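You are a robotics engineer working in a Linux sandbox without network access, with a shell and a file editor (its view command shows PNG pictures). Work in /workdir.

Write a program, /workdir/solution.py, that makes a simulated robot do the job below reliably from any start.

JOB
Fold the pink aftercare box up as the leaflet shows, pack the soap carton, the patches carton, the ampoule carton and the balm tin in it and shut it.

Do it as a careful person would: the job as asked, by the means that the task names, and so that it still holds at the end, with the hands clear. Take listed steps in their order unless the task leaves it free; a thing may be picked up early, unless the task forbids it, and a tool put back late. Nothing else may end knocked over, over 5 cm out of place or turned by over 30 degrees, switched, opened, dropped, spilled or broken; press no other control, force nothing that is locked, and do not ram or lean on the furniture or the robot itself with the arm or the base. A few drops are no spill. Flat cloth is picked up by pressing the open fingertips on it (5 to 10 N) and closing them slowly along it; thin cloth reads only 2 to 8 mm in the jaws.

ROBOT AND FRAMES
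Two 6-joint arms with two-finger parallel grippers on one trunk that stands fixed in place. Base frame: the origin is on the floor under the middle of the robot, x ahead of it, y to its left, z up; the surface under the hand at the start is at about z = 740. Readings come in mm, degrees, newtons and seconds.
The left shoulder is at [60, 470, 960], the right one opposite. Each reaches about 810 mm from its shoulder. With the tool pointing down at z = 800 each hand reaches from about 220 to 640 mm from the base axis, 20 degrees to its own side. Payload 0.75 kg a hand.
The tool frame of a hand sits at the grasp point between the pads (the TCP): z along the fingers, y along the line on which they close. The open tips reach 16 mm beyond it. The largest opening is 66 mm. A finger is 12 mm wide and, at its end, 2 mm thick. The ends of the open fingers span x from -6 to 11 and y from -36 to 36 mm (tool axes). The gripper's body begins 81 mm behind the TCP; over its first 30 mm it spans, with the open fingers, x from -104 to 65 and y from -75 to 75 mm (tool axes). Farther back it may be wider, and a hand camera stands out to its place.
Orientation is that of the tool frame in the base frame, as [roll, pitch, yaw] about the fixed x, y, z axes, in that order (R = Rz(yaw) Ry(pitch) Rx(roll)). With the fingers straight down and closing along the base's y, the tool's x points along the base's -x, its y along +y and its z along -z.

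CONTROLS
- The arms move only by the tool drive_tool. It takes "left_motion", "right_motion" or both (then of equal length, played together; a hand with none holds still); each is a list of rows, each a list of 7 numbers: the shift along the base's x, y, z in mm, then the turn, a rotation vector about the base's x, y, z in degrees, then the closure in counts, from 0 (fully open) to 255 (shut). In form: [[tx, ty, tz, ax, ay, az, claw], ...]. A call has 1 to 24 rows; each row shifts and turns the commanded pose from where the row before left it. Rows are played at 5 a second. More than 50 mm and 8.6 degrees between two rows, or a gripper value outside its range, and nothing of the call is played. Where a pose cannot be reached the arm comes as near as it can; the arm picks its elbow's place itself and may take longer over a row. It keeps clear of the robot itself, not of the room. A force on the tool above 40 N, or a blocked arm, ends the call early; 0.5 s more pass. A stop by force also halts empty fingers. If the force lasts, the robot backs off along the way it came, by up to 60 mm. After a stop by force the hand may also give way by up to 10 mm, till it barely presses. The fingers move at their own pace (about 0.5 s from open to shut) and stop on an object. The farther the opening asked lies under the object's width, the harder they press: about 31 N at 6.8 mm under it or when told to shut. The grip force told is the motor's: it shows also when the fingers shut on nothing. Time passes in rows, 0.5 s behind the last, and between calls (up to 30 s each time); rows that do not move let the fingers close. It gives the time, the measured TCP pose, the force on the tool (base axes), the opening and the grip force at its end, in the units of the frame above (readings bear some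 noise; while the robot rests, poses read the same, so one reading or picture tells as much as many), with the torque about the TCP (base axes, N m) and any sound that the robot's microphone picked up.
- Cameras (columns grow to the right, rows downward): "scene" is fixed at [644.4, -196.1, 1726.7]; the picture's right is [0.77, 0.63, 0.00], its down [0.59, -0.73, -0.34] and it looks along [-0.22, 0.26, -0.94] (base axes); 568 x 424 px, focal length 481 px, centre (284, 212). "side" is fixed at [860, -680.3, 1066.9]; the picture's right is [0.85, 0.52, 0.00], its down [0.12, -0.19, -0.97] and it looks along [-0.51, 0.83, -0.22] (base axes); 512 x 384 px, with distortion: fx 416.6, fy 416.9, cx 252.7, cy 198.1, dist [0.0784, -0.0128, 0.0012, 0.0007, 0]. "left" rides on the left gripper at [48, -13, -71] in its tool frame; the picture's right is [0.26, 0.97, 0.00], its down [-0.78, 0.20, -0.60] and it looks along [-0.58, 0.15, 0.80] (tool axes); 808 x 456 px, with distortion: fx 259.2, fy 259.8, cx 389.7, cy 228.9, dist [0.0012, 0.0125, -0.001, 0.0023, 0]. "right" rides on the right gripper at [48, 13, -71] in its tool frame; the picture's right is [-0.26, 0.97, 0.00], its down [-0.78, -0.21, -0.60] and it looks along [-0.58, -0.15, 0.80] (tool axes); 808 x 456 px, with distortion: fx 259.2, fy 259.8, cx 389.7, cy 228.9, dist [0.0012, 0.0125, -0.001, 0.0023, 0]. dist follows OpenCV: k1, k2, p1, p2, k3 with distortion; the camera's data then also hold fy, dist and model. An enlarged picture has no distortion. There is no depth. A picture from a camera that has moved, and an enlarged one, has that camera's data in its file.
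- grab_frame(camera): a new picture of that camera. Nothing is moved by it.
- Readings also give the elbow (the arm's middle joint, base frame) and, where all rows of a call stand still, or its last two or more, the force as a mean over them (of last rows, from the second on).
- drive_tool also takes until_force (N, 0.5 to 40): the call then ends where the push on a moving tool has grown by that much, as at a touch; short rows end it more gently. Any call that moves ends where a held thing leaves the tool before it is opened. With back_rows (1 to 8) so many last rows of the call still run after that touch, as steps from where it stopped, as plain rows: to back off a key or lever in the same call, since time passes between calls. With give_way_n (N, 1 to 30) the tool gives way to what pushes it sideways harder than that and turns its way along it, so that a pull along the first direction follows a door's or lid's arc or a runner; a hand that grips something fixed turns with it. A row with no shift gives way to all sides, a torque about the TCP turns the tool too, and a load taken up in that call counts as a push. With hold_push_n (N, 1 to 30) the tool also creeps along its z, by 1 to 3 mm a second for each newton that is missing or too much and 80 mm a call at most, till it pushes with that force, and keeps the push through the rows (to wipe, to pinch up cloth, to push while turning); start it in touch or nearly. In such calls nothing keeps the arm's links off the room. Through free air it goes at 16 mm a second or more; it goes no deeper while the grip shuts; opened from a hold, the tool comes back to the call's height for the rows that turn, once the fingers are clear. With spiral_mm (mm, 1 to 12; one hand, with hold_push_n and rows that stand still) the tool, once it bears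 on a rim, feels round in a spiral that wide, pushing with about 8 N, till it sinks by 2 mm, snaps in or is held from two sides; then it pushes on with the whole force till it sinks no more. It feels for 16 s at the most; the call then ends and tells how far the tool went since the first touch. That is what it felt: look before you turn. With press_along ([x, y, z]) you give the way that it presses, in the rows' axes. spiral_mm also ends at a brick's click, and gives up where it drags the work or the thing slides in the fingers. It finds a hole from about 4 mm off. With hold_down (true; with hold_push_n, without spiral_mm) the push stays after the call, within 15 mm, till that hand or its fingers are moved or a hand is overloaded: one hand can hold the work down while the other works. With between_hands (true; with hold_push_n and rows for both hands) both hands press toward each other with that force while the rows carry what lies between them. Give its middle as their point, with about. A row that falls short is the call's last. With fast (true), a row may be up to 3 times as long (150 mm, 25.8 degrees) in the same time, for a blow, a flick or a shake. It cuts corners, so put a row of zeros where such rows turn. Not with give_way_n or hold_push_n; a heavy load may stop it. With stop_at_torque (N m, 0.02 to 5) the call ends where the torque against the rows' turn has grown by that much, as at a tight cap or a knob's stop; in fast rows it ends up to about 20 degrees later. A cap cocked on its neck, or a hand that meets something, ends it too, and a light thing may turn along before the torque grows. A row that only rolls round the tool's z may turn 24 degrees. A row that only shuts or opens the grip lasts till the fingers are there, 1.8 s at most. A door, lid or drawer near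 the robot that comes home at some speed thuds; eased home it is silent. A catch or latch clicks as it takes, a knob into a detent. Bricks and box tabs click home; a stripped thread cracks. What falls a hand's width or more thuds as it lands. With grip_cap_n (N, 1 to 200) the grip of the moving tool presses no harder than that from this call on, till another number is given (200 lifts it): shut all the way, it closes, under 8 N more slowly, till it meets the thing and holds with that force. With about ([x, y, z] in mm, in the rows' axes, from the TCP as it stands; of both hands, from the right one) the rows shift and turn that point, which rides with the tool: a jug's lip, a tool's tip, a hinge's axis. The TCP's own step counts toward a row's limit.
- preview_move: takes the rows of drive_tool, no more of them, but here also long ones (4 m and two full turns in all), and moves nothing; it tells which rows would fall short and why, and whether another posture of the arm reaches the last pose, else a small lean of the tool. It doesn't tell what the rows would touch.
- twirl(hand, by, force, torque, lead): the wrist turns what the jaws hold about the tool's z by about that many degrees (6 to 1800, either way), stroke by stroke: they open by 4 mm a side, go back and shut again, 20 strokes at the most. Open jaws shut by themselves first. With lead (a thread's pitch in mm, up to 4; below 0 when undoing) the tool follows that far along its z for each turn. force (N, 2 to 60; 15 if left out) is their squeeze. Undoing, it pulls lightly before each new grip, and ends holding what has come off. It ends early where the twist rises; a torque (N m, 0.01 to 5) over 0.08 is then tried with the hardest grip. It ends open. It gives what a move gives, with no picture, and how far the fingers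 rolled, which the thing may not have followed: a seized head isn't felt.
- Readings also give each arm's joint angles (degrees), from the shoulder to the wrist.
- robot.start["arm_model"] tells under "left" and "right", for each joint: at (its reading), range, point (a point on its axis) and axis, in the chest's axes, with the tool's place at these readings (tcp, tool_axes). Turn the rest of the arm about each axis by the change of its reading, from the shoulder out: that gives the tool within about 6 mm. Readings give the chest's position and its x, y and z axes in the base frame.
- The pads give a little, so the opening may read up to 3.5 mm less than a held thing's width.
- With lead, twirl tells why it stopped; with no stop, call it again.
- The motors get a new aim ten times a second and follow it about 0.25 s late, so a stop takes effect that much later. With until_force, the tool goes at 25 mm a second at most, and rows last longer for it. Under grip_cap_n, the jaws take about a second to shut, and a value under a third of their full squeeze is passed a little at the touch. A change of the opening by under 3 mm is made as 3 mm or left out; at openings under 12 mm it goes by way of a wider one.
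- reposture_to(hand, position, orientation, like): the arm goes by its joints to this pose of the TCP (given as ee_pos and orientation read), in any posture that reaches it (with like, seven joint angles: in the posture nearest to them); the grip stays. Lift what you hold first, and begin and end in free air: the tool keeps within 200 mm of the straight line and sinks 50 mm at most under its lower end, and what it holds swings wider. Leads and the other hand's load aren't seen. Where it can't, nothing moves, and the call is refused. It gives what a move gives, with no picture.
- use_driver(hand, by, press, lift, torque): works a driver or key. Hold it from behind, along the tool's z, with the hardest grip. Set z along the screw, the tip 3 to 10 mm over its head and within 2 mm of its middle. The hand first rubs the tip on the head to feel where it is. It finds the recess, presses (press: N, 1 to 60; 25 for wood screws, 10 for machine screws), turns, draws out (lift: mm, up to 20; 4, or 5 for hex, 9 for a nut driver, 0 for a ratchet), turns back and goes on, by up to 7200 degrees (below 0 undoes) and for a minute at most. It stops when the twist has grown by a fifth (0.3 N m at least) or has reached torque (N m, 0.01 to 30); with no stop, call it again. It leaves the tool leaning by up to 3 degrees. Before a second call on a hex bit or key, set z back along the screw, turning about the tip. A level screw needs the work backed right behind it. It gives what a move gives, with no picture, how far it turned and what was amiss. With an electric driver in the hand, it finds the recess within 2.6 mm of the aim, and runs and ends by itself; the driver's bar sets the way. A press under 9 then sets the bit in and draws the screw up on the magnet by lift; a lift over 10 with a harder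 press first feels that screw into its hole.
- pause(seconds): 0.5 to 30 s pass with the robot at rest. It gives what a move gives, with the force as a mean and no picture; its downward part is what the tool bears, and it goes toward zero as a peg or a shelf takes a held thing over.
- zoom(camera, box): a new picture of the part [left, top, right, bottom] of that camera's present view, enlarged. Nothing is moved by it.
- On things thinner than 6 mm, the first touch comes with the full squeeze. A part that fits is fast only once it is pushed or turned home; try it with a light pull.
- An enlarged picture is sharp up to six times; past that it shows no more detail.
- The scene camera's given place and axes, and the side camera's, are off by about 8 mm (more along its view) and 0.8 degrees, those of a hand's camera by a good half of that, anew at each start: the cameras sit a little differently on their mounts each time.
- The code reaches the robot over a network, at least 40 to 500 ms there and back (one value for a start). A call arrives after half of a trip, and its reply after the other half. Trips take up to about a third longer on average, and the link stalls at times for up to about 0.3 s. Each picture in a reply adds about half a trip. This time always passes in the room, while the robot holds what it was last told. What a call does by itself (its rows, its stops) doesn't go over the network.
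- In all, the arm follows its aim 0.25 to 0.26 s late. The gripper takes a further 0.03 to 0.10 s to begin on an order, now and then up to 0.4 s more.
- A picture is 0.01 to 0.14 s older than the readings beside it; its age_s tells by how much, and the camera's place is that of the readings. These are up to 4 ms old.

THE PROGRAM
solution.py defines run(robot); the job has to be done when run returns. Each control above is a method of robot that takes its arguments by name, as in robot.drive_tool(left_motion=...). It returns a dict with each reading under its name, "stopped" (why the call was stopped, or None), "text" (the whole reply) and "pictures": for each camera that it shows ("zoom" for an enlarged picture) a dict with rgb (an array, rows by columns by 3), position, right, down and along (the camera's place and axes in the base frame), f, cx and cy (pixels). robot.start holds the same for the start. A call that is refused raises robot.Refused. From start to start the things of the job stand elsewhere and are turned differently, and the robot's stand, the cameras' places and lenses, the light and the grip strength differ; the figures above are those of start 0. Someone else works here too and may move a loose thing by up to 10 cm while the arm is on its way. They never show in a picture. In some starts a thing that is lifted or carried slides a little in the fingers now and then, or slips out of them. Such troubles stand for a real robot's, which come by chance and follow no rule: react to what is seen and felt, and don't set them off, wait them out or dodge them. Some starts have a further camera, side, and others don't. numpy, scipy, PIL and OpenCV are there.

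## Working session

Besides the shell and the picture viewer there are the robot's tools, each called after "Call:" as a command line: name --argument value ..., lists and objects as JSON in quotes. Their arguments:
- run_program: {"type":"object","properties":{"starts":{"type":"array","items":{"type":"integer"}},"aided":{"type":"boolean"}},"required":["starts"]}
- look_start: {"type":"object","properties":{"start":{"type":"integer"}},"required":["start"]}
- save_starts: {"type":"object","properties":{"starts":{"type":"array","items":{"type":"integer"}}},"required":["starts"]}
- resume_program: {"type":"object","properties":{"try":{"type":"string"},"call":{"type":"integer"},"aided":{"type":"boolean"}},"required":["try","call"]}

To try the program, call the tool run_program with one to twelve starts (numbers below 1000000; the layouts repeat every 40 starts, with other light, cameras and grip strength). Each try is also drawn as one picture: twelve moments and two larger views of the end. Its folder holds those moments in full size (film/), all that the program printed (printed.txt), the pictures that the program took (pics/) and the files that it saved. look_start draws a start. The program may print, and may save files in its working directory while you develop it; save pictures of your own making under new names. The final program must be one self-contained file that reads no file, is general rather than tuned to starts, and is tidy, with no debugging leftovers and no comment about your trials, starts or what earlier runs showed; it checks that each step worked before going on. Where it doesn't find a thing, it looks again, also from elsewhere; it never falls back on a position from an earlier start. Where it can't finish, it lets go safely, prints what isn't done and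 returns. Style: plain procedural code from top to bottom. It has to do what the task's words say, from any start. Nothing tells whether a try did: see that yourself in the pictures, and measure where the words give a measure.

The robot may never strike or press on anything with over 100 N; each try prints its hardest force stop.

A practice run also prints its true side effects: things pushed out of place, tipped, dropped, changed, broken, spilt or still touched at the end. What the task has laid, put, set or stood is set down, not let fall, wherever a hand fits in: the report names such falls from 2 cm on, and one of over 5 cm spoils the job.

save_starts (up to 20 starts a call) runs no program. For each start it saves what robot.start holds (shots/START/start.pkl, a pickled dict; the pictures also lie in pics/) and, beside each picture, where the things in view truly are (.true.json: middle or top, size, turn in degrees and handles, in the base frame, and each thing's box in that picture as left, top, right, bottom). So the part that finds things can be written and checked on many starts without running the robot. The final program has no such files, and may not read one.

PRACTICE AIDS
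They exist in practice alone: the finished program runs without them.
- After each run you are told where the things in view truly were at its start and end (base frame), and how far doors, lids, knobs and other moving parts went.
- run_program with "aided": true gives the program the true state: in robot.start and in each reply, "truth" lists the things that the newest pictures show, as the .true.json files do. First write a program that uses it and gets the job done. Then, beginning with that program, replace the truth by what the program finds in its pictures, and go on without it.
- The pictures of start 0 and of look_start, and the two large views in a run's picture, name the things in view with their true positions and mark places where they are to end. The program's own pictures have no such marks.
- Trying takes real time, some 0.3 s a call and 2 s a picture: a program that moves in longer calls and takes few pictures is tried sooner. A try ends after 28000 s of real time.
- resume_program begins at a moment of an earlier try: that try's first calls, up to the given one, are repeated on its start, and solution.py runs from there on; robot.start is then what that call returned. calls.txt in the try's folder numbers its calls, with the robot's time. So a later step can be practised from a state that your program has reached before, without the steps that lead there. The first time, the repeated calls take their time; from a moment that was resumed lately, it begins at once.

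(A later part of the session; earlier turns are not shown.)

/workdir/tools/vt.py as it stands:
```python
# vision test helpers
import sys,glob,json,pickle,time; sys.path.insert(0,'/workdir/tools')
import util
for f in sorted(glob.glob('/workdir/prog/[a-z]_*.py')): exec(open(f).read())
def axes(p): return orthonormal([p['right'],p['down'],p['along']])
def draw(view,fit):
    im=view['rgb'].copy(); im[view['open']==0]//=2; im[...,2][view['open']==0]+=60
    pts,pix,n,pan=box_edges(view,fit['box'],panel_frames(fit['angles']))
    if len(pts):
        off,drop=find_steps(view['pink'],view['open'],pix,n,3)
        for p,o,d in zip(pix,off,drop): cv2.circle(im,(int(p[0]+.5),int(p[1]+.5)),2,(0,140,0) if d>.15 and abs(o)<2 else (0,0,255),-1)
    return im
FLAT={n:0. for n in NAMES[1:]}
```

Call:
run_program --starts '[5,6,3,0]' --aided true

```text
start 5: the program ran to its end; ended at 1271 s after 674 calls; force stops 0; side effects: none; picture: runs/056_start5/film.png
truly, at the start (base frame, mm): pink aftercare box middle [338.0, 89.0, 741.0], turned -21.0 degrees; soap carton middle [477.0, -87.0, 758.0], turned -48.0 degrees; pink aftercare box inside top [339.0, 91.0, 743.0], turned -21.0 degrees; patches carton middle [626.0, -88.0, 757.0], turned -48.0 degrees; ampoule carton middle [559.0, -13.0, 757.0], turned -48.0 degrees; balm tin middle [544.0, -161.0, 757.0], turned -48.0 degrees; pink aftercare box back wall middle [371.0, 176.0, 741.0], turned to -0.0 degrees (shut 90.0, open 0.0); pink aftercare box front wall middle [306.0, 3.0, 741.0], turned to -0.0 degrees (shut 90.0, open 0.0); pink aftercare box left side middle [233.0, 129.0, 741.0], turned to -0.0 degrees (shut 90.0, open 0.0); pink aftercare box right side middle [443.0, 50.0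, 741.0], turned to -0.0 degrees (shut 90.0, open 0.0); pink aftercare box left back ear middle [266.0, 215.0, 741.0], turned to 0.0 degrees (shut 90.0, open 0.0); pink aftercare box wall top middle [295.0, -24.0, 741.0], turned to -0.0 degrees (shut 90.0, open 0.0); pink aftercare box right back ear middle [475.0, 136.0, 741.0], turned to 0.0 degrees (shut 90.0, open 0.0); pink aftercare box left front ear middle [201.0, 42.0, 741.0], turned to -0.0 degrees (shut 90.0, open 0.0); pink aftercare box right front ear middle [410.0, -37.0, 741.0], turned to -0.0 degrees (shut 90.0, open 0.0); pink aftercare box inner wall middle [285.0, -51.0, 741.0], turned to -0.0 degrees (shut 90.0, open 0.0)
truly, at the end (base frame, mm): pink aftercare box middle [363.0, 97.0, 741.0], turned -19.0 degrees; soap carton middle [477.0, -87.0, 758.0], turned -48.0 degrees; pink aftercare box inside top [364.0, 99.0, 743.0], turned -19.0 degrees; patches carton middle [626.0, -88.0, 757.0], turned -48.0 degrees; ampoule carton middle [559.0, -13.0, 757.0], turned -48.0 degrees; balm tin middle [544.0, -161.0, 757.0], turned -48.0 degrees; pink aftercare box wall top middle [343.0, 37.0, 794.0], turned to 73.4 degrees (shut 90.0, open 0.0); pink aftercare box inner wall middle [344.0, 41.0, 769.0], turned to 105.5 degrees (shut 90.0, open 0.0); pink aftercare box front wall middle [342.0, 34.0, 767.0], turned to 89.7 degrees (shut 90.0, open 0.0); pink aftercare box right front ear middle [398.0, 19.0, 768.0], turned to 89.6 degrees (shut 90.0, open 0.0); pink aftercare box left front ear middle [288.0, 56.0, 768.0], turned to 89.6 degrees (shut 90.0, open 0.0); pink aftercare box right side middle [446.0, 69.0, 767.0], turned to 88.6 degrees (shut 90.0, open 0.0); pink aftercare box left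 side middle [281.0, 125.0, 767.0], turned to 88.6 degrees (shut 90.0, open 0.0); pink aftercare box right back ear middle [440.0, 140.0, 768.0], turned to 86.4 degrees (shut 90.0, open 0.0); pink aftercare box left back ear middle [329.0, 178.0, 768.0], turned to 84.8 degrees (shut 90.0, open 0.0); pink aftercare box back wall middle [391.0, 178.0, 759.0], turned to 41.6 degrees (shut 90.0, open 0.0)
truly, parts that move: pink aftercare box back wall turns from 90 (shut) to 0 (open) degrees: -0 at the start, -0.7 to 43.5 on the way, 41.6 at the end; pink aftercare box front wall turns from 90 (shut) to 0 (open) degrees: -0 at the start, -0.3 to 92.7 on the way, 89.7 at the end; pink aftercare box left side turns from 90 (shut) to 0 (open) degrees: -0 at the start, -0 to 136.8 on the way, 88.6 at the end; pink aftercare box right side turns from 90 (shut) to 0 (open) degrees: -0 at the start, -0 to 139.5 on the way, 88.6 at the end; pink aftercare box left back ear turns from 90 (shut) to 0 (open) degrees: 0 at the start, -4.2 to 143.7 on the way, 84.8 at the end; pink aftercare box wall top turns from 90 (shut) to 0 (open) degrees: -0 at the start, -0 to 80.2 on the way, 73.4 at the end; pink aftercare box right back ear turns from 90 (shut) to 0 (open) degrees: 0 at the start, -10.3 to 148.3 on the way, 86.4 at the end; pink aftercare box left front ear turns from 90 (shut) to 0 (open) degrees: -0 at the start, -4.2 to 133.7 on the way, 89.6 at the end
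Could not fold the back wall up: the box is not to be seen from near
Could not fold the back wall up: the box is not to be seen from near
Could not fold the back wall up: the box is not to be seen from near

start 6: the program ran to its end; ended at 843 s after 461 calls; force stops 1, the hardest at 40 N; side effects: none; picture: runs/056_start6/film.png
truly, at the start (base frame, mm): pink aftercare box middle [324.0, 99.0, 741.0], turned -21.0 degrees; soap carton middle [466.0, -103.0, 758.0], turned -33.0 degrees; pink aftercare box inside top [325.0, 100.0, 743.0], turned -21.0 degrees; patches carton middle [610.0, -66.0, 757.0], turned -33.0 degrees; ampoule carton middle [526.0, -11.0, 757.0], turned -33.0 degrees; balm tin middle [549.0, -158.0, 757.0], turned -33.0 degrees; pink aftercare box back wall middle [357.0, 185.0, 741.0], turned to -0.0 degrees (shut 90.0, open 0.0); pink aftercare box left side middle [219.0, 139.0, 741.0], turned to -0.0 degrees (shut 90.0, open 0.0); pink aftercare box right side middle [429.0, 58.0, 741.0], turned to -0.0 degrees (shut 90.0, open 0.0); pink aftercare box left back ear middle [252.0, 224.0, 741.0], turned to 0.0 degrees (shut 90.0, open 0.0); pink aftercare box front wall middle [291.0, 12.0, 741.0], turned to -0.0 degrees (shut 90.0, open 0.0); pink aftercare box right back ear middle [461.0, 144.0, 741.0], turned to 0.0 degrees (shut 90.0, open 0.0); pink aftercare box lid middle [388.0, 266.0, 741.0], turned to -0.0 degrees (shut 90.0, open 0.0); pink aftercare box right front ear middle [395.0, -28.0, 741.0], turned to -0.0 degrees (shut 90.0, open 0.0); pink aftercare box wall top middle [280.0, -14.0, 741.0], turned to -0.0 degrees (shut 90.0, open 0.0); pink aftercare box left front ear middle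 [186.0, 53.0, 741.0], turned to -0.0 degrees (shut 90.0, open 0.0)
truly, at the end (base frame, mm): pink aftercare box middle [361.0, 102.0, 742.0], turned -23.0 degrees; soap carton middle [466.0, -103.0, 758.0], turned -33.0 degrees; pink aftercare box inside top [361.0, 103.0, 743.0], turned -23.0 degrees; patches carton middle [610.0, -66.0, 757.0], turned -33.0 degrees; ampoule carton middle [526.0, -11.0, 757.0], turned -33.0 degrees; balm tin middle [549.0, -158.0, 757.0], turned -33.0 degrees; pink aftercare box right front ear middle [394.0, 10.0, 774.0], turned to 74.5 degrees (shut 90.0, open 0.0); pink aftercare box wall top middle [316.0, -3.0, 752.0], turned to 152.7 degrees (shut 90.0, open 0.0); pink aftercare box inner wall middle [327.0, 23.0, 749.0], turned to 26.5 degrees (shut 90.0, open 0.0); pink aftercare box front wall middle [325.0, 17.0, 746.0], turned to 10.8 degrees (shut 90.0, open 0.0); pink aftercare box left front ear middle [271.0, 62.0, 774.0], turned to 73.8 degrees (shut 90.0, open 0.0); pink aftercare box right side middle [447.0, 65.0, 766.0], turned to 73.7 degrees (shut 90.0, open 0.0); pink aftercare box left side middle [274.0, 138.0, 766.0], turned to 73.6 degrees (shut 90.0, open 0.0); pink aftercare box right back ear middle [483.0, 149.0, 766.0], turned to -0.5 degrees (shut 90.0, open 0.0); pink aftercare box lid middle [431.0, 267.0, 742.0], turned to -0.0 degrees (shut 90.0, open 0.0); pink aftercare box right lid wing middle [525.0, 230.0, 742.0], turned to 0.1 degrees (shut 90.0, open 0.0)
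truly, parts that move: pink aftercare box back wall turns from 90 (shut) to 0 (open) degrees: -0 at the start, -1.3 to 0.1 on the way, -0.2 at the end; pink aftercare box left side turns from 90 (shut) to 0 (open) degrees: -0 at the start, -0 to 133.3 on the way, 73.6 at the end; pink aftercare box right side turns from 90 (shut) to 0 (open) degrees: -0 at the start, -0 to 137.6 on the way, 73.7 at the end; pink aftercare box left back ear turns from 90 (shut) to 0 (open) degrees: 0 at the start, -0.9 to 0 on the way, -0.9 at the end; pink aftercare box front wall turns from 90 (shut) to 0 (open) degrees: -0 at the start, -0.1 to 97.1 on the way, 10.8 at the end; pink aftercare box right back ear turns from 90 (shut) to 0 (open) degrees: 0 at the start, -6.1 to 1.2 on the way, -0.5 at the end; pink aftercare box lid turns from 90 (shut) to 0 (open) degrees: -0 at the start, -0.1 to 0.1 on the way, -0 at the end; pink aftercare box right front ear turns from 90 (shut) to 0 (open) degrees: -0 at the start, -6.1 to 134.1 on the way, 74.5 at the end
Could not roll the front wall in: stopped in row 6 (right hand): the force on the tool passed its limit at 40 N (the readings are from after the stop); the commanded pose is now the measured one
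Could not roll the front wall in: the blank does not slide into place
Could not roll the front wall in: the blank does not slide into place

start 3: the program ran to its end; ended at 588 s after 290 calls; force stops 3, the hardest at 41 N; side effects: none; picture: runs/056_start3/film.png
truly, at the start (base frame, mm): pink aftercare box middle [300.0, 139.0, 741.0], turned -65.0 degrees; soap carton middle [444.0, -77.0, 758.0], turned -57.0 degrees; pink aftercare box inside top [301.0, 140.0, 743.0], turned -65.0 degrees; patches carton middle [591.0, -102.0, 757.0], turned -57.0 degrees; ampoule carton middle [537.0, -18.0, 757.0], turned -57.0 degrees; balm tin middle [498.0, -161.0, 757.0], turned -57.0 degrees; pink aftercare box back wall middle [384.0, 178.0, 741.0], turned to -0.0 degrees (shut 90.0, open 0.0); pink aftercare box right side middle [346.0, 37.0, 741.0], turned to -0.0 degrees (shut 90.0, open 0.0); pink aftercare box right back ear middle [430.0, 76.0, 741.0], turned to 0.0 degrees (shut 90.0, open 0.0); pink aftercare box front wall middle [216.0, 101.0, 741.0], turned to -0.0 degrees (shut 90.0, open 0.0); pink aftercare box right front ear middle [262.0, -1.0, 741.0], turned to -0.0 degrees (shut 90.0, open 0.0); pink aftercare box wall top middle [189.0, 89.0, 741.0], turned to -0.0 degrees (shut 90.0, open 0.0); pink aftercare box left side middle [253.0, 241.0, 741.0], turned to -0.0 degrees (shut 90.0, open 0.0); pink aftercare box lid middle [463.0, 214.0, 741.0], turned to -0.0 degrees (shut 90.0, open 0.0); pink aftercare box left back ear middle [336.0, 279.0, 741.0], turned to 0.0 degrees (shut 90.0, open 0.0); pink aftercare box right lid wing middle [507.0, 123.0, 741.0], turned to 0.0 degrees (shut 90.0, open 0.0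)
truly, at the end (base frame, mm): pink aftercare box middle [462.0, 95.0, 742.0], turned -57.0 degrees; soap carton middle [448.0, -79.0, 758.0], turned -57.0 degrees; pink aftercare box inside top [464.0, 96.0, 743.0], turned -57.0 degrees; patches carton middle [594.0, -104.0, 757.0], turned -57.0 degrees; ampoule carton middle [540.0, -20.0, 757.0], turned -57.0 degrees; balm tin middle [501.0, -163.0, 757.0], turned -57.0 degrees; pink aftercare box right front ear middle [436.0, 4.0, 770.0], turned to 73.6 degrees (shut 90.0, open 0.0); pink aftercare box front wall middle [385.0, 45.0, 742.0], turned to 0.0 degrees (shut 90.0, open 0.0); pink aftercare box left front ear middle [368.0, 113.0, 774.0], turned to 78.6 degrees (shut 90.0, open 0.0); pink aftercare box lid middle [612.0, 193.0, 741.0], turned to 0.1 degrees (shut 90.0, open 0.0); pink aftercare box wall top middle [361.0, 29.0, 742.0], turned to 0.3 degrees (shut 90.0, open 0.0); pink aftercare box right side middle [511.0, 20.0, 767.0], turned to 82.9 degrees (shut 90.0, open 0.0); pink aftercare box left lid wing middle [560.0, 279.0, 742.0], turned to 1.2 degrees (shut 90.0, open 0.0); pink aftercare box inner wall middle [337.0, 13.0, 742.0], turned to 0.2 degrees (shut 90.0, open 0.0); pink aftercare box left back ear middle [487.0, 224.0, 766.0], turned to -1.0 degrees (shut 90.0, open 0.0); pink aftercare box lid flap middle [681.0, 238.0, 742.0], turned to 0.4 degrees (shut 90.0, open 0.0)
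truly, parts that move: pink aftercare box back wall turns from 90 (shut) to 0 (open) degrees: -0 at the start, -0.3 to 0.3 on the way, -0.1 at the end; pink aftercare box right side turns from 90 (shut) to 0 (open) degrees: -0 at the start, -0 to 138.7 on the way, 82.9 at the end; pink aftercare box right back ear turns from 90 (shut) to 0 (open) degrees: 0 at the start, -8.4 to 1.2 on the way, -0.1 at the end; pink aftercare box front wall turns from 90 (shut) to 0 (open) degrees: -0 at the start, -0.2 to 0.2 on the way, 0 at the end; pink aftercare box right front ear turns from 90 (shut) to 0 (open) degrees: -0 at the start, -8.4 to 139.2 on the way, 73.6 at the end; pink aftercare box wall top turns from 90 (shut) to 0 (open) degrees: -0 at the start, -0 to 0.4 on the way, 0.3 at the end; pink aftercare box left side turns from 90 (shut) to 0 (open) degrees: -0 at the start, -0 to 135.4 on the way, 73.1 at the end; pink aftercare box lid turns from 90 (shut) to 0 (open) degrees: -0 at the start, -0.1 to 0.2 on the way, 0.1 at the end
Could not roll the front wall in: stopped in row 7 (right hand): the force on the tool passed its limit at 40 N (the readings are from after the stop); the commanded pose is now the measured one
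Could not roll the front wall in: stopped in row 9 (right hand): the force on the tool passed its limit at 40 N (the readings are from after the stop); the commanded pose is now the measured one
Could not roll the front wall in: stopped in row 5 (right hand): the force on the tool passed its limit at 41 N (the readings are from after the stop); the commanded pose is now the measured one

start 0: the program ran to its end; ended at 1134 s after 542 calls; force stops 0; side effects: none; picture: runs/056_start0/film.png
truly, at the start (base frame, mm): pink aftercare box middle [360.0, 153.0, 741.0], turned -32.0 degrees; soap carton middle [454.0, -73.0, 758.0], turned -62.0 degrees; pink aftercare box inside top [361.0, 155.0, 743.0], turned -32.0 degrees; patches carton middle [599.0, -109.0, 757.0], turned -62.0 degrees; ampoule carton middle [551.0, -21.0, 757.0], turned -62.0 degrees; balm tin middle [502.0, -161.0, 757.0], turned -62.0 degrees; pink aftercare box inner wall middle [282.0, 26.0, 741.0], turned to -0.0 degrees (shut 90.0, open 0.0); pink aftercare box right front ear middle [407.0, 16.0, 741.0], turned to -0.0 degrees (shut 90.0, open 0.0); pink aftercare box wall top middle [297.0, 50.0, 741.0], turned to -0.0 degrees (shut 90.0, open 0.0); pink aftercare box front wall middle [312.0, 75.0, 741.0], turned to -0.0 degrees (shut 90.0, open 0.0); aftercare board middle [527.0, -91.0, 744.0], turned -62.0 degrees; pink aftercare box left front ear middle [216.0, 134.0, 741.0], turned to -0.0 degrees (shut 90.0, open 0.0); pink aftercare box left side middle [265.0, 212.0, 741.0], turned to -0.0 degrees (shut 90.0, open 0.0); pink aftercare box right side middle [456.0, 94.0, 741.0], turned to -0.0 degrees (shut 90.0, open 0.0); pink aftercare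 box left back ear middle [313.0, 290.0, 741.0], turned to 0.0 degrees (shut 90.0, open 0.0); pink aftercare box back wall middle [409.0, 232.0, 741.0], turned to -0.0 degrees (shut 90.0, open 0.0)
truly, at the end (base frame, mm): pink aftercare box middle [315.0, 58.0, 742.0], turned -11.0 degrees; soap carton middle [455.0, -73.0, 758.0], turned -62.0 degrees; pink aftercare box inside top [316.0, 60.0, 743.0], turned -11.0 degrees; patches carton middle [599.0, -109.0, 757.0], turned -62.0 degrees; ampoule carton middle [551.0, -21.0, 757.0], turned -62.0 degrees; balm tin middle [502.0, -161.0, 757.0], turned -62.0 degrees; pink aftercare box left front ear middle [233.0, 3.0, 776.0], turned to 76.6 degrees (shut 90.0, open 0.0); pink aftercare box inner wall middle [298.0, -34.0, 757.0], turned to 128.5 degrees (shut 90.0, open 0.0); pink aftercare box front wall middle [299.0, -31.0, 748.0], turned to 15.0 degrees (shut 90.0, open 0.0); pink aftercare box wall top middle [294.0, -57.0, 758.0], turned to 44.9 degrees (shut 90.0, open 0.0); pink aftercare box left side middle [220.0, 76.0, 765.0], turned to 65.6 degrees (shut 90.0, open 0.0); pink aftercare box right front ear middle [372.0, -23.0, 776.0], turned to 77.4 degrees (shut 90.0, open 0.0); pink aftercare box right side middle [411.0, 41.0, 765.0], turned to 66.4 degrees (shut 90.0, open 0.0); pink aftercare box back wall middle [332.0, 149.0, 742.0], turned to 0.0 degrees (shut 90.0, open 0.0); pink aftercare box left back ear middle [236.0, 167.0, 764.0], turned to -1.3 degrees (shut 90.0, open 0.0); pink aftercare box right back ear middle [428.0, 131.0, 765.0], turned to -1.0 degrees (shut 90.0, open 0.0)
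truly, parts that move: pink aftercare box inner wall turns from 90 (shut) to 0 (open) degrees: -0 at the start, -0 to 149.5 on the way, 128.5 at the end; pink aftercare box right front ear turns from 90 (shut) to 0 (open) degrees: -0 at the start, -2.6 to 132.9 on the way, 77.4 at the end; pink aftercare box wall top turns from 90 (shut) to 0 (open) degrees: -0 at the start, -0 to 60.6 on the way, 44.9 at the end; pink aftercare box front wall turns from 90 (shut) to 0 (open) degrees: -0 at the start, -0.2 to 92.6 on the way, 15 at the end; pink aftercare box left front ear turns from 90 (shut) to 0 (open) degrees: -0 at the start, -1.3 to 133.7 on the way, 76.6 at the end; pink aftercare box left side turns from 90 (shut) to 0 (open) degrees: -0 at the start, -0 to 134 on the way, 65.6 at the end; pink aftercare box right side turns from 90 (shut) to 0 (open) degrees: -0 at the start, -0 to 135.7 on the way, 66.4 at the end; pink aftercare box left back ear turns from 90 (shut) to 0 (open) degrees: 0 at the start, -2.7 to 0 on the way, -1.3 at the end
Could not roll the front wall in: the front wall does not come up
Could not roll the front wall in: the box is not to be seen from near
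Could not roll the front wall in: the box is not to be seen
```

```bash
cd /workdir && cut -c1-170 runs/056_start5/log.txt | grep -v "slide_blank\|arrange"
```

```text
STEP 0 find the blank call 2 t 4
  offsets [-0.1, -0.0, 0.2, 0.7, -1.0, -2.9, -0.4, 0.1, 0.1, 1.0, -1.2, 1.0]
STEP 1 fold the left side up call 44 t 76
 look 59 fold_flat l   176/0.98/0.4 [377.0, 157.0, -29.0] err [-1.0, -2.0, 1.0] nudge 0.4 ls=1(0)
   level_tilt 62 left side 7 62.7 -> -3.6 
   ~ catch_edge 67 ls52 [378.0, 158.0, -30.0, 0.0]
 look 72 fold_flat l   174/0.99/0.4 [384.0, 154.0, -29.0] err [-1.0, -3.0, -0.0] nudge 0.3 ls=28(26)
   ~ bend_panel 81 ls76 [385.0, 156.0, -29.0, 0.0]
   bend_panel 83 left side 13.9 102.9 ->  
 look 86 fold_flat l   171/0.98/0.5 [385.0, 154.0, -29.0] err [-1.0, -2.0, -0.0] nudge 0.2 ls=42(42)
   ~ bend_panel 95 ls119 [386.0, 156.0, -29.0, 0.0]
   bend_panel 97 left side 21.2 117.4 ->  
 look 113 fold_flat l   182/0.99/0.5 [377.0, 164.0, -30.0] err [-0.0, -2.0, -0.0] nudge 0.2 ls=68(68)
   ~ bend_panel 121 ls135 lbe-3 lfe-3 [377.0, 166.0, -30.0, 0.0]
   bend_panel 123 left side 35.8 138.0 ->  
 look 126 fold_flat l   188/0.98/0.6 [379.0, 163.0, -30.0] err [1.0, -2.0, -0.0] nudge 0.2 ls=79(79)
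STEP 2 fold the right side up call 126 t 233
 look 129 fold_flat l   120/1.00/1.6 [379.0, 163.0, -30.0] err [1.0, -2.0, -0.0] nudge 0.1 rs=-0(0)
   level_tilt 132 right side 7 62.7 -> -3.3 
   ~ catch_edge 137 rs5 ls79 [378.0, 164.0, -29.0, 0.0]
 look 142 fold_flat l   117/1.00/1.4 [380.0, 166.0, -31.0] err [1.0, -2.0, 0.0] nudge 0.1 rs=4(5)
   level_tilt 145 right side 7 62.7 -> -3.2 
   ~ catch_edge 150 rs54 ls79 [373.0, 169.0, -29.0, 0.0]
 look 155 fold_flat l   108/0.96/1.7 [372.0, 168.0, -30.0] err [-0.0, -2.0, -1.0] nudge 0.2 rs=15(27)
   ~ bend_panel 164 rs77 ls79 [371.0, 170.0, -29.0, 0.0]
   bend_panel 166 right side 9.9 94.8 ->  
 look 169 fold_flat l   109/0.99/2.0 [375.0, 169.0, -29.0] err [4.0, -2.0, -0.0] nudge 0.2 rs=48(44)
   ~ bend_panel 178 rs128 ls79 [371.0, 170.0, -29.0, 0.0]
   bend_panel 180 right side 24.9 124.9 ->  
 look 183 fold_flat l   118/1.00/1.9 [374.0, 170.0, -29.0] err [3.0, -1.0, -0.0] nudge 0.1 rs=74(72)
   ~ bend_panel 190 rs140 rfe-10 rbe-10 ls79 [371.0, 171.0, -29.0, 0.0]
   bend_panel 192 right side 35.8 138.0 ->  
 look 195 fold_flat l   117/1.00/2.0 [373.0, 169.0, -29.0] err [2.0, -2.0, -0.0] nudge 0.1 rs=84(82)
STEP 3 fold the front ears in call 195 t 365
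 look 211 pin l   147/1.00/1.0 [370.0, 99.0, -32.0] err [0.0, -3.0, 0.0] nudge 0.1 
 look 216 fold_ear r   146/0.93/0.6 [376.0, 101.0, -31.0] err [3.0, 1.0, 1.0] nudge 0.2 rfe=1(0)
   ~ fold_ear 220 rfe135 rs78 ls78 [373.0, 100.0, -32.0, 0.0]
 look 224 fold_ear r   159/0.92/1.0 [378.0, 101.0, -31.0] err [5.0, 1.0, 1.0] nudge 0.2 rfe=78(78)
 look 227 fold_ear r   218/0.96/0.7 [376.0, 103.0, -31.0] err [3.0, 3.0, 1.0] nudge 0.2 lfe=-1(-1)
   ~ fold_ear 231 lfe134 ls74 rfe78 rs78 [373.0, 100.0, -32.0, 0.0]
 look 235 fold_ear r   228/0.95/0.5 [377.0, 104.0, -31.0] err [4.0, 4.0, 1.0] nudge 0.2 lfe=77(78)
STEP 4 roll the front wall in call 238 t 453
 look 241 loosen_inner_wall l   87/0.92/0.8 [374.0, 99.0, -32.0] err [1.0, -1.0, 0.0] nudge 0.1 iw=1(-0)
   level_tilt 244 inner wall 8 62.5 -> -3.3 
   ~ catch_edge 249 iw33 wt20 rfe78 lfe78 rs78 ls74 [373.0, 100.0, -32.0, 0.0]
 look 254 loosen_inner_wall l   89/0.97/0.8 [373.0, 103.0, -31.0] err [1.0, 0.0, -1.0] nudge 0.2 iw=17(13)
 look 257 pin l   160/0.99/0.9 [372.0, 101.0, -30.0] err [-0.0, -2.0, -0.0] nudge 0.1 
 look 262 fold_front r   138/0.96/0.9 [375.0, 105.0, -30.0] err [3.0, 2.0, 1.0] nudge 0.2 iw=19(13)
   ~ raise_front 268 iw39 wt42 ls74 fw80 rfe90 lfe96 rs77 [372.0, 103.0, -30.0, 0.0]
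   raise_front 269 ->  
 look 272 fold_front r   118/0.70/1.3 [374.0, 105.0, -30.0] err [1.0, 2.0, -0.0] nudge 0.2 fw=52(44) iw=21(20)
   ~ roll_front 276 wt41 iw41 fw92 rfe108 ls78 lfe114 rs79 [373.0, 103.0, -30.0, 0.0]
   roll_front 281 ->  
   ~ press_tabs_home 288 fw90 iw101 wt79 lfe90 rfe90 ls89 rs89 [372.0, 101.0, -31.0, 0.0]
  TEXT 289 ['heard: click, click']
   press_tabs_home 292 ->  
 look 295 fold_front r   103/0.89/1.7 [377.0, 107.0, -30.0] err [3.0, 2.0, 1.0] nudge 0.1 fw=90(90) wt=84(79)
STEP 5 fold the back ears in call 295 t 566
 look 299 hold_front r   72/0.97/1.5 [376.0, 105.0, -30.0] err [2.0, 0.0, 1.0] nudge 0.0 wt=84(79)
 look 307 fold_ear l   146/0.98/1.4 [363.0, 100.0, -19.0] err [1.0, -4.0, 0.0] nudge 0.2 lbe=-1(-1) wt=84(79) iw=96(101)
   ~ fold_ear 311 iw101 fw90 wt79 lbe144 rfe90 ls89 lfe90 rs89 [362.0, 103.0, -19.0, 0.0]
 look 315 fold_ear l   165/0.98/1.0 [363.0, 101.0, -19.0] err [1.0, -2.0, 0.0] nudge 0.0 lbe=84(84) wt=84(79) iw=96(101)
 look 318 fold_ear l   146/0.97/1.5 [365.0, 99.0, -19.0] err [3.0, -4.0, 0.0] nudge 0.1 rbe=6(0) wt=84(79) iw=96(101)
   ~ fold_ear 322 iw101 fw90 wt79 rbe148 rfe90 rs89 lfe90 lbe84 ls89 [362.0, 103.0, -19.0, 0.0]
 look 326 fold_ear l   200/0.98/0.7 [367.0, 98.0, -18.0] err [5.0, -5.0, 1.0] nudge 0.3 rbe=86(86) wt=84(79) iw=96(101)
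STEP 6 crease the wings call 329 t 637
 look 333 fold_flat l   219/0.88/0.4 [365.0, 95.0, -18.0] err [1.0, -2.0, -0.0] nudge 0.2 wt=83(78) rw=-1(0)
   level_tilt 336 right wing 5 52.8 -> -3.0 
   ~ catch_edge 341 rw3 rbe86 lbe84 rs89 ls89 rfe90 [364.0, 100.0, -20.0, 0.0]
 look 346 fold_flat l   219/0.90/0.6 [360.0, 104.0, -22.0] err [3.0, -2.0, -1.0] nudge 0.1 rw=3(3)
   level_tilt 349 right wing 5 52.8 -> -3.0 
   ~ catch_edge 354 rw17 rbe86 lbe84 rs89 ls89 rfe90 [359.0, 106.0, -22.0, 0.0]
 look 359 fold_flat l   218/0.91/0.6 [357.0, 111.0, -23.0] err [3.0, -3.0, -0.0] nudge 0.1 rw=35(17)
   ~ bend_panel 367 rw53 rbe86 lbe83 rs89 ls89 rfe90 [354.0, 114.0, -23.0, 0.0]
   bend_panel 369 right wing 23.7 131.3 ->  
 look 372 fold_flat l   173/0.92/0.6 [356.0, 113.0, -23.0] err [2.0, -1.0, -0.0] nudge 0.0 rw=33(28)
   ~ bend_panel 383 rw132 rbe86 lbe83 rs89 ls89 rfe90 [354.0, 114.0, -23.0, 0.0]
   bend_panel 385 right wing 23.1 130.0 ->  
 look 388 fold_flat l   176/0.93/0.6 [357.0, 113.0, -23.0] err [2.0, -1.0, -0.0] nudge 0.1 rw=78(76)
   ~ bend_panel 395 rw152 rbe86 lbe83 rs89 ls89 iw101 [355.0, 114.0, -23.0, 0.0]
   bend_panel 397 right wing 45.8 149.7 ->  
 look 400 fold_flat l   175/0.91/0.6 [357.0, 113.0, -23.0] err [2.0, -1.0, -0.0] nudge 0.0 rw=90(89)
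 look 404 fold_flat l   110/1.00/1.4 [356.0, 113.0, -23.0] err [1.0, -1.0, -0.0] nudge 0.1 lw=1(1)
   level_tilt 407 left wing 5 52.8 -> -3.4 
   ~ catch_edge 412 lw57 lbe83 rw89 rbe86 ls89 rs89 lfe90 [355.0, 114.0, -23.0, 0.0]
 look 417 fold_flat l   106/1.00/1.3 [347.0, 115.0, -26.0] err [1.0, -1.0, 0.0] nudge 0.1 lw=25(30)
   ~ bend_panel 428 lw130 lbe83 rw89 rbe86 ls89 rs89 lfe90 [346.0, 116.0, -26.0, 0.0]
   bend_panel 430 left wing 20.0 122.5 ->  
 look 433 fold_flat l   107/1.00/1.3 [350.0, 114.0, -26.0] err [2.0, -1.0, 0.0] nudge 0.0 lw=76(76)
   ~ bend_panel 440 lw152 rw89 lbe83 rbe86 ls89 rs89 iw101 [348.0, 115.0, -26.0, 0.0]
   bend_panel 442 left wing 45.8 149.7 ->  
 look 445 fold_flat l   104/0.98/1.3 [349.0, 113.0, -26.0] err [1.0, -2.0, 0.0] nudge 0.0 lw=90(89)
STEP 7 crease the flap call 445 t 856
 look 448 fold_flat l   85/0.98/2.3 [345.0, 116.0, -26.0] err [-3.0, 1.0, -0.0] nudge 0.2 fl=-4(0)
   level_tilt 451 flap 7 56.2 -> -3.4 
   ~ catch_edge 456 fl51 rw89 lw89 rbe86 lbe83 rs89 ls89 [348.0, 115.0, -26.0, 0.0]
 look 461 fold_flat l   80/0.84/2.3 [333.0, 111.0, -29.0] err [-4.0, 3.0, -1.0] nudge 0.2 fl=4(25)
 look 465 hold_front r   93/0.98/1.4 [341.0, 111.0, -27.0] err [4.0, 3.0, 1.0] nudge 0.1 iw=95(101)
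 look 476 fold_flat l   74/0.84/2.5 [357.0, 106.0, -20.0] err [-4.0, 1.0, -1.0] nudge 0.1 fl=3(25)
   level_tilt 479 flap 7 56.2 -> -3.5 
   ~ catch_edge 484 fl76 rw89 lw89 rbe86 lbe83 rs89 ls89 [361.0, 104.0, -19.0, 0.0]
 look 489 fold_flat l   75/0.79/2.3 [349.0, 101.0, -21.0] err [-5.0, 3.0, -1.0] nudge 0.1 fl=-2(41)
   level_tilt 492 flap 7 56.2 -> -3.5 
   ~ catch_edge 497 fl130 rw89 lw89 lbe83 rbe86 rs89 ls89 iw102 [350.0, 107.0, -21.0, 0.0]
 look 502 fold_flat l FAILED wide 37/0.37/4.2 [349.0, 101.0, -21.0] err [4.0, 4.0, 2.0] nudge 0.0 fl=-7(74)
 look 506 find_box l   210/0.86/0.7 [344.0, 94.0, -23.0] err [-1.0, -3.0, -0.0] nudge 0.1 iw=95(102) fl=62(nan)
 look 509 fold_flat l   81/0.86/2.4 [338.0, 100.0, -24.0] err [-7.0, 3.0, -1.0] nudge 0.2 fl=78(74)
STEP 8 fold the back wall up call 509 t 964
 look 513 hold_front r   91/0.98/1.4 [343.0, 96.0, -22.0] err [-2.0, -1.0, 1.0] nudge 0.1 iw=95(102)
 look 521 raise_back l FAILED wide 87/0.40/1.7 [364.0, 106.0, -18.0] err [1.0, 3.0, 1.0] nudge 0.0 iw=95(104) bw=-3(-0) lid=8(nan) fl=97(nan)
 look 524 find_box l   192/0.89/0.8 [362.0, 100.0, -19.0] err [-1.0, -3.0, 0.0] nudge 0.1 iw=95(104) bw=-1(-0) lid=1(nan) fl=76(nan)
 look 527 raise_back l FAILED wide 99/0.51/1.4 [362.0, 100.0, -19.0] err [-1.0, -3.0, 0.0] nudge 0.0 iw=95(104) bw=-5(-0) lid=11(nan) fl=86(nan)
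 look 530 find_box l   202/0.91/0.8 [361.0, 100.0, -19.0] err [-2.0, -3.0, 0.0] nudge 0.2 iw=95(104) bw=-1(-0) lid=1(nan) fl=76(nan)
 look 533 raise_back l FAILED wide 104/0.51/1.5 [361.0, 100.0, -19.0] err [-2.0, -3.0, 0.0] nudge 0.0 fw=97(90) iw=95(104) bw=-2(-0) lid=8(nan) fl=88(nan)
 look 536 find_box l   182/0.87/0.8 [361.0, 100.0, -19.0] err [-2.0, -3.0, 0.0] nudge 0.1 iw=95(104) bw=-0(-0) lid=0(nan) fl=76(nan)
 look 539 raise_back l FAILED wide 122/0.54/1.3 [361.0, 100.0, -19.0] err [-2.0, -3.0, -1.0] nudge 0.0 fw=95(90) iw=95(104) bw=-7(-0) lid=16(nan) fl=94(nan)
 look 542 find_box l   185/0.89/0.8 [361.0, 100.0, -19.0] err [-2.0, -3.0, -1.0] nudge 0.1 iw=95(103) bw=-0(-0) lid=-0(nan) fl=76(nan)
PRINT 542 Could not fold the back wall up: the box is not to be seen from near
 look 549 find_box l   224/0.95/0.7 [359.0, 94.0, -19.0] err [-2.0, -4.0, 0.0] nudge 0.3 iw=95(104)
 look 553 hold_front r   89/0.99/1.4 [360.0, 95.0, -18.0] err [-1.0, -3.0, 1.0] nudge 0.2 iw=95(104)
 look 561 raise_back l FAILED wide 111/0.51/1.4 [364.0, 106.0, -18.0] err [-2.0, 2.0, 1.0] nudge 0.0 fw=95(90) iw=95(105) bw=-4(-0) lid=9(nan) fl=90(nan)
 look 564 find_box l   195/0.87/0.8 [365.0, 101.0, -19.0] err [-1.0, -3.0, -0.0] nudge 0.2 iw=95(105) bw=-1(-0) lid=1(nan) fl=76(nan)
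 look 567 raise_back l   160/0.83/1.1 [369.0, 102.0, -19.0] err [3.0, -2.0, 0.0] nudge 0.1 iw=95(105) bw=3(-0) lid=-2(nan) fl=77(nan)
   ~ lift_lid 573 iw105 fw90 wt75 fl68 rfe90 lfe90 lid13 rs89 rw89 ls89 [367.0, 103.0, -19.0, 0.0]
   lift_lid 575 ->  
 look 578 raise_back l FAILED wide 113/0.65/1.6 [369.0, 102.0, -19.0] err [2.0, -1.0, 0.0] nudge 0.0 iw=95(105) bw=22(20) lid=-0(nan) fl=77(nan)
 look 581 find_box l   198/0.89/0.6 [364.0, 101.0, -20.0] err [-3.0, -2.0, -1.0] nudge 0.2 iw=95(105) bw=15(20) lid=6(nan) fl=74(nan)
 look 584 raise_back l FAILED wide 111/0.59/1.5 [364.0, 101.0, -20.0] err [-3.0, -2.0, -1.0] nudge 0.0 iw=95(105) bw=25(20) lid=-4(nan) fl=74(nan)
 look 587 find_box l   196/0.89/0.6 [365.0, 100.0, -19.0] err [-2.0, -3.0, -0.0] nudge 0.2 iw=95(105) bw=16(20) lid=4(nan) fl=75(nan)
 look 590 raise_back l FAILED wide 52/0.31/2.2 [365.0, 100.0, -19.0] err [-2.0, -3.0, -0.0] nudge 0.0 iw=95(105) bw=36(20) lid=7(nan) fl=72(nan)
 look 593 find_box l   196/0.89/0.6 [365.0, 101.0, -19.0] err [-1.0, -2.0, -0.0] nudge 0.2 iw=95(105) bw=15(20) lid=5(nan) fl=75(nan)
 look 596 raise_back l FAILED wide 54/0.33/2.2 [365.0, 101.0, -19.0] err [-1.0, -2.0, -0.0] nudge 0.0 iw=95(105) bw=34(20) lid=7(nan) fl=72(nan)
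 look 599 find_box l   197/0.90/0.6 [365.0, 101.0, -19.0] err [-1.0, -2.0, -0.0] nudge 0.2 iw=95(105) bw=16(20) lid=5(nan) fl=75(nan)
PRINT 599 Could not fold the back wall up: the box is not to be seen from near
 look 606 find_box l   216/0.93/0.5 [363.0, 93.0, -19.0] err [-0.0, -2.0, -0.0] nudge 0.2 ls=94(89) wt=80(74) iw=94(105)
 look 610 hold_front r   88/1.00/1.4 [362.0, 93.0, -18.0] err [-1.0, -2.0, 1.0] nudge 0.2 ls=94(89) wt=80(74) iw=94(105)
 look 618 raise_back l FAILED wide 113/0.57/1.4 [364.0, 106.0, -18.0] err [-2.0, 3.0, 1.0] nudge 0.0 ls=94(89) wt=80(74) iw=94(106) bw=28(19) lid=-7(nan) fl=75(nan)
 look 621 find_box l   193/0.89/0.6 [365.0, 100.0, -19.0] err [-1.0, -3.0, -0.0] nudge 0.2 wt=80(74) iw=94(106) bw=15(19) lid=4(nan) fl=75(nan)
 look 624 raise_back l   146/0.76/1.0 [370.0, 102.0, -19.0] err [4.0, -1.0, 0.0] nudge 0.1 wt=80(74) iw=94(106) bw=24(19) lid=-4(nan) fl=76(nan)
   ~ lift_lid 630 fl65 iw106 fw90 wt74 rfe90 lfe90 lid10 rs89 rw89 lw89 [366.0, 102.0, -19.0, 1.0]
   lift_lid 632 ->  
 look 635 raise_back l FAILED wide 109/0.56/2.0 [370.0, 102.0, -19.0] err [4.0, 0.0, 0.0] nudge 0.0 wt=80(74) iw=94(106) bw=25(24) lid=4(nan) fl=74(nan)
 look 638 find_box l   193/0.89/0.6 [363.0, 99.0, -19.0] err [-3.0, -3.0, -0.0] nudge 0.2 ls=94(89) wt=80(74) iw=94(106) bw=19(24) lid=7(nan) fl=70(nan)
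 look 641 raise_back l  wide 99/0.72/1.2 [370.0, 101.0, -18.0] err [4.0, -1.0, 1.0] nudge 0.1 ls=94(89) wt=80(74) iw=94(106) bw=29(24) lid=-4(nan) fl=85(nan)
   ~ push_lid_up 646 iw106 fw90 wt74 lid7 rfe90 fl70 lfe90 rw89 lw89 rs89 [366.0, 102.0, -19.0, 1.0]
   push_lid_up 647 ->  
 look 650 raise_back l FAILED wide 119/0.62/1.9 [370.0, 101.0, -18.0] err [4.0, -1.0, 1.0] nudge 0.0 ls=94(89) wt=80(74) iw=94(106) bw=44(nan) lid=3(nan) fl=101(70)
 look 653 find_box l   196/0.81/0.7 [363.0, 98.0, -19.0] err [-3.0, -4.0, -0.0] nudge 0.2 ls=94(89) iw=94(106) bw=36(44) lid=12(nan) fl=94(nan)
 look 656 raise_back l FAILED wide 123/0.69/1.8 [363.0, 98.0, -19.0] err [-3.0, -4.0, -0.0] nudge 0.0 ls=94(89) iw=94(106) bw=45(nan) lid=2(nan) fl=104(70)
 look 659 find_box l   195/0.81/0.7 [364.0, 99.0, -19.0] err [-2.0, -3.0, -0.0] nudge 0.1 ls=94(89) iw=94(106) bw=38(44) lid=8(nan) fl=96(nan)
 look 662 raise_back l FAILED wide 124/0.65/1.8 [364.0, 99.0, -19.0] err [-1.0, -3.0, -0.0] nudge 0.0 ls=94(89) fw=96(90) iw=94(106) bw=49(nan) lid=-3(nan) fl=105(70)
 look 665 find_box l   195/0.80/0.7 [365.0, 98.0, -19.0] err [-0.0, -4.0, -0.0] nudge 0.2 ls=94(89) iw=94(106) bw=39(43) lid=7(nan) fl=97(nan)
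 look 668 raise_back l FAILED wide 122/0.58/1.8 [365.0, 98.0, -19.0] err [-0.0, -4.0, -0.0] nudge 0.0 ls=94(89) iw=94(106) bw=48(nan) lid=-1(nan) fl=100(70)
 look 671 find_box l   194/0.80/0.7 [364.0, 98.0, -19.0] err [-1.0, -4.0, -0.0] nudge 0.2 ls=94(89) iw=94(106) bw=38(43) lid=7(nan) fl=97(nan)
PRINT 671 Could not fold the back wall up: the box is not to be seen from near
GAVE UP
```

```bash
cd /workdir && for s in 6 0 3; do echo == $s; awk '/^STEP 4/,0' runs/056_start$s/log.txt | cut -c1-150 | head -22; done; awk '$1>=273 && $1<=292' runs/056_start5/trace.txt
```

```text
== 6
STEP 4 roll the front wall in call 252 t 483
 look 255 loosen_inner_wall l   87/0.94/1.2 [375.0, 97.0, -33.0] err [0.0, -2.0, -0.0] nudge 0.1 iw=7(-0)
   level_tilt 258 inner wall 8 62.5 -> -3.0 
   ~ catch_edge 263 iw29 wt23 rfe78 lfe77 rs76 ls74 [375.0, 99.0, -33.0, 0.0]
 look 268 loosen_inner_wall l   89/0.97/0.8 [373.0, 104.0, -31.0] err [-1.0, -1.0, -0.0] nudge 0.1 iw=16(11)
 look 271 pin l   163/1.00/0.8 [370.0, 103.0, -31.0] err [-4.0, -2.0, 0.0] nudge 0.1 
 look 276 fold_front r   140/0.94/0.5 [382.0, 103.0, -30.0] err [1.0, 4.0, 1.0] nudge 0.1 iw=19(11)
   ~ raise_front 282 iw29 wt29 ls74 fw94 rfe106 lfe106 rs75 [381.0, 99.0, -31.0, 0.0]
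   raise_front 283 ->  
 look 286 fold_front r   108/0.72/1.5 [383.0, 104.0, -30.0] err [2.0, 5.0, 1.0] nudge 0.1 fw=56(53) iw=18(14)
   ~ roll_front 290 wt40 iw32 fw97 ls76 rfe123 lfe121 rs75 [381.0, 99.0, -31.0, 0.0]
  TEXT 292 ['stopped in row 6 (right hand): the force on the tool passed its limit at 40 N (the readings are from after the stop); the commande']
PRINT 292 Could not roll the front wall in: stopped in row 6 (right hand): the force on the tool passed its limit at 40 N (the readings are from after
 look 303 find_box l  wide 257/0.97/0.5 [416.0, 161.0, -30.0] err [-2.0, -1.0, 0.0] nudge 0.2 
 look 306 slide_blank l   123/1.00/1.1 [414.0, 163.0, -30.0] err [-4.0, 1.0, -0.0] nudge 0.1 
   slide_blank 311 ->  
 look 314 arrange l  wide 136/0.99/0.9 [419.0, 165.0, -29.0] err [-2.0, -1.0, -0.0] nudge 0.1 
 look 317 arrange l   125/1.00/1.1 [418.0, 167.0, -29.0] err [-3.0, 1.0, -0.0] nudge 0.1 
 look 320 slide_blank l   126/1.00/1.2 [418.0, 167.0, -29.0] err [-3.0, 1.0, -0.0] nudge 0.1 
   slide_blank 325 ->  
 look 328 arrange l  wide 135/0.99/0.9 [421.0, 168.0, -28.0] err [-3.0, -1.0, -0.0] nudge 0.1 
 look 331 arrange l   124/1.00/1.2 [421.0, 169.0, -28.0] err [-3.0, 0.0, -0.0] nudge 0.1 
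== 0
STEP 4 roll the front wall in call 252 t 514
 look 255 loosen_inner_wall l   88/0.99/0.8 [375.0, 97.0, -33.0] err [-4.0, -8.0, -0.0] nudge 0.1 iw=-2(-0)
   level_tilt 258 inner wall 8 62.5 -> -3.6 
   ~ catch_edge 263 iw33 wt20 rfe77 lfe78 rs76 ls72 [379.0, 105.0, -33.0, 0.0]
 look 268 loosen_inner_wall l   82/0.94/1.2 [378.0, 99.0, -33.0] err [-4.0, -9.0, -1.0] nudge 0.1 iw=6(13)
   level_tilt 271 inner wall 8 62.5 -> -2.9 
   ~ catch_edge 276 iw60 wt14 rfe77 lfe78 rs76 ls72 [382.0, 107.0, -32.0, 0.0]
 look 281 loosen_inner_wall l   81/0.94/1.3 [377.0, 99.0, -33.0] err [-5.0, -8.0, -1.0] nudge 0.1 iw=38(31)
 look 284 pin l   161/1.00/0.8 [378.0, 99.0, -33.0] err [-4.0, -8.0, -1.0] nudge 0.1 
 look 289 fold_front r   144/0.97/1.0 [389.0, 102.0, -32.0] err [3.0, -2.0, -0.0] nudge 0.0 iw=34(31)
   ~ raise_front 294 ls72 rfe77 lfe78 rs76 wt8 iw32 [386.0, 104.0, -32.0, 0.0]
   raise_front 295 ->  
 look 298 fold_front r   120/0.92/1.1 [391.0, 106.0, -33.0] err [5.0, 2.0, -1.0] nudge 0.2 fw=11(0) wt=18(8) iw=-2(32)
PRINT 298 Could not roll the front wall in: the front wall does not come up
 look 306 find_box l   230/0.98/0.6 [373.0, 99.0, -33.0] err [-5.0, -11.0, -1.0] nudge 0.5 fw=8(0)
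 look 309 loosen_inner_wall l   77/0.89/1.2 [376.0, 101.0, -33.0] err [-2.0, -9.0, -1.0] nudge 0.4 fw=6(0) wt=18(8) iw=9(32)
 look 312 pin l   158/0.99/0.8 [374.0, 101.0, -33.0] err [-4.0, -9.0, -1.0] nudge 0.3 fw=6(0)
 look 317 fold_front r   132/0.97/1.1 [387.0, 101.0, -33.0] err [2.0, -3.0, 0.0] nudge 0.3 wt=17(8) iw=18(32)
   ~ raise_front 322 iw74 wt23 ls72 fw71 rfe91 lfe98 rs75 [385.0, 104.0, -33.0, 0.0]
   raise_front 323 ->  
 look 326 fold_front r   97/0.85/1.4 [388.0, 102.0, -33.0] err [3.0, -2.0, 0.0] nudge 0.1 fw=40(38) wt=18(9) iw=23(42)
   ~ roll_front 330 wt18 iw72 fw88 ls76 rfe111 lfe116 rs77 [385.0, 104.0, -33.0, 0.0]
== 3
STEP 4 roll the front wall in call 237 t 483
 look 240 loosen_inner_wall l   81/0.98/1.2 [380.0, 101.0, -32.0] err [10.0, 7.0, 2.0] nudge 0.1 iw=-1(0)
 look 243 loosen_inner_wall l   74/0.88/1.0 [381.0, 106.0, -32.0] err [11.0, 12.0, 2.0] nudge 0.1 iw=18(0)
 look 246 slide_blank l   100/1.00/1.3 [380.0, 102.0, -32.0] err [10.0, 8.0, 2.0] nudge 0.0 
  TEXT 249 ['stopped in row 7 (right hand): the force on the tool passed its limit at 40 N (the readings are from after the stop); the commande']
PRINT 249 Could not roll the front wall in: stopped in row 7 (right hand): the force on the tool passed its limit at 40 N (the readings are from after
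 look 260 find_box l  wide 271/0.92/0.5 [426.0, 102.0, -45.0] err [7.0, 10.0, 2.0] nudge 0.5 
 look 263 slide_blank l   106/0.99/1.2 [427.0, 101.0, -46.0] err [8.0, 9.0, 1.0] nudge 0.3 
  TEXT 266 ['stopped in row 9 (right hand): the force on the tool passed its limit at 40 N (the readings are from after the stop); the commande']
PRINT 266 Could not roll the front wall in: stopped in row 9 (right hand): the force on the tool passed its limit at 40 N (the readings are from after
 look 277 find_box l   277/0.97/0.5 [460.0, 100.0, -55.0] err [7.0, 10.0, 2.0] nudge 0.6 rfe=78(72) iw=16(0)
 look 280 slide_blank l   125/0.98/1.2 [463.0, 99.0, -55.0] err [10.0, 9.0, 2.0] nudge 0.3 
  TEXT 284 ['stopped in row 5 (right hand): the force on the tool passed its limit at 41 N (the readings are from after the stop); the commande']
PRINT 284 Could not roll the front wall in: stopped in row 5 (right hand): the force on the tool passed its limit at 41 N (the readings are from after
GAVE UP
273 roll_front  r [7.7, -146.3, 77.5] off [-0.3, -1.7, -1.4] F [1.0, 0.0, 3.0] w 66.0/66 g 0.1
274 roll_front  r [6.8, -56.8, 56.5] off [-1.1, 6.9, 12.9] F [0.0, -5.0, 9.0] w 66.0/66 g 0.2
275 roll_front  l [-47.5, 43.8, 3.3] off [-2.9, -1.6, -1.2] F [-1.0, -1.0, 26.0] w 0.0/0 g 12.5 r [6.6, -57.1, 55.6] off [-1.3, 6.7, 12.0] F [-1.0, -2.0, 8.0] w 66.0/66 g 0.4
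277 roll_front  r [6.8, -47.2, 50.9] off [-1.1, 7.2, 14.2] F [1.0, -4.0, 10.0] w 46.5/45 g 2.2
278 roll_front  r [6.9, -45.6, 50.2] off [-1.0, 14.0, 31.7] F [-1.0, 14.0, 19.0] w 40.3/23 g 9.4
279 roll_front  r [7.1, -49.7, 49.4] off [-0.8, 12.2, 29.3] F [-0.0, 2.0, 13.0] w 32.3/9 g 17.0
280 roll_front  r [7.0, -51.0, 49.4] off [-0.9, 11.1, 29.3] F [-1.0, 2.0, 13.0] w 32.0/9 g 10.0
281 roll_front  r [7.2, -62.8, 9.3] off [-0.7, 0.2, -2.7] F [0.0, 7.0, 9.0] w 8.6/9 g 12.1
282 unpin  l [-41.1, 42.4, 6.8] off [3.3, -2.9, 2.2] F [-3.0, 0.0, -3.0] w 0.0/0 g 12.3
283 rise  l [-44.2, 42.6, 94.9] off [0.3, -2.8, -0.1] F [-1.0, 0.0, -4.0] w 0.0/0 g 12.5
284 press_tabs_home  l [-69.2, -62.7, 64.4] off [-1.2, -0.2, -3.6] F [-1.0, -1.0, 2.0] w 0.0/0 g 12.4
285 press_tabs_home  l [-69.2, -63.7, 54.5] off [-1.2, -1.2, 0.5] F [-1.0, 1.0, 27.0] w 0.0/0 g 12.2
286 press_tabs_home  l [-69.2, -63.7, 54.1] off [-1.2, -1.2, 0.1] F [1.0, -1.0, 29.0] w 0.0/0 g 12.7
287 press_tabs_home  l [-69.2, -63.6, 53.4] off [-1.3, -1.1, -0.6] F [2.0, -1.0, 28.0] w 0.0/0 g 12.4 r [7.6, -64.8, 6.7] off [-0.4, -1.7, -5.3] F [-1.0, 4.0, 3.0] w 8.6/9 g 12.7
289 press_tabs_home  l [-109.0, 28.8, 114.9] off [0.8, -1.2, -0.2] F [4.0, -2.0, -3.0] w 0.0/0 g 12.8
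290 press_tabs_home  r [7.6, -63.8, 12.8] off [-0.4, -0.7, -1.2] F [-1.0, 3.0, -4.0] w 8.6/9 g 12.3
291 press_tabs_home  r [7.5, -59.7, 23.5] off [-0.4, 3.2, 8.2] F [-1.0, 2.0, -2.0] w 39.6/40 g 0.1
292 rise  r [8.0, -62.5, 91.2] off [0.0, 0.5, 0.5] F [0.0, 2.0, -3.0] w 39.6/40 g 0.1
```

```bash
cd /workdir
python tools/show.py 056_start5 461 521 272 056_start3 243
```

```text
Traceback (most recent call last):
  File "/workdir/tools/show.py", line 23, in <module>
    ok,v,fit,err,line=replay(d,L[int(a)]); print(line); ims.append(draw(v,fit))
                      ~~~~~~^^^^^^^^^^^^^
  File "/workdir/tools/show.py", line 5, in replay
    h=rec['hand']; pic=util.load(glob.glob(f"{d}/pics/{rec['n']:03d}_{h}.png")[0]); got={}
                                 ~~~~~~~~~~~~~~~~~~~~~~~~~~~~~~~~~~~~~~~~~~~~~^^^
IndexError: list index out of range
```

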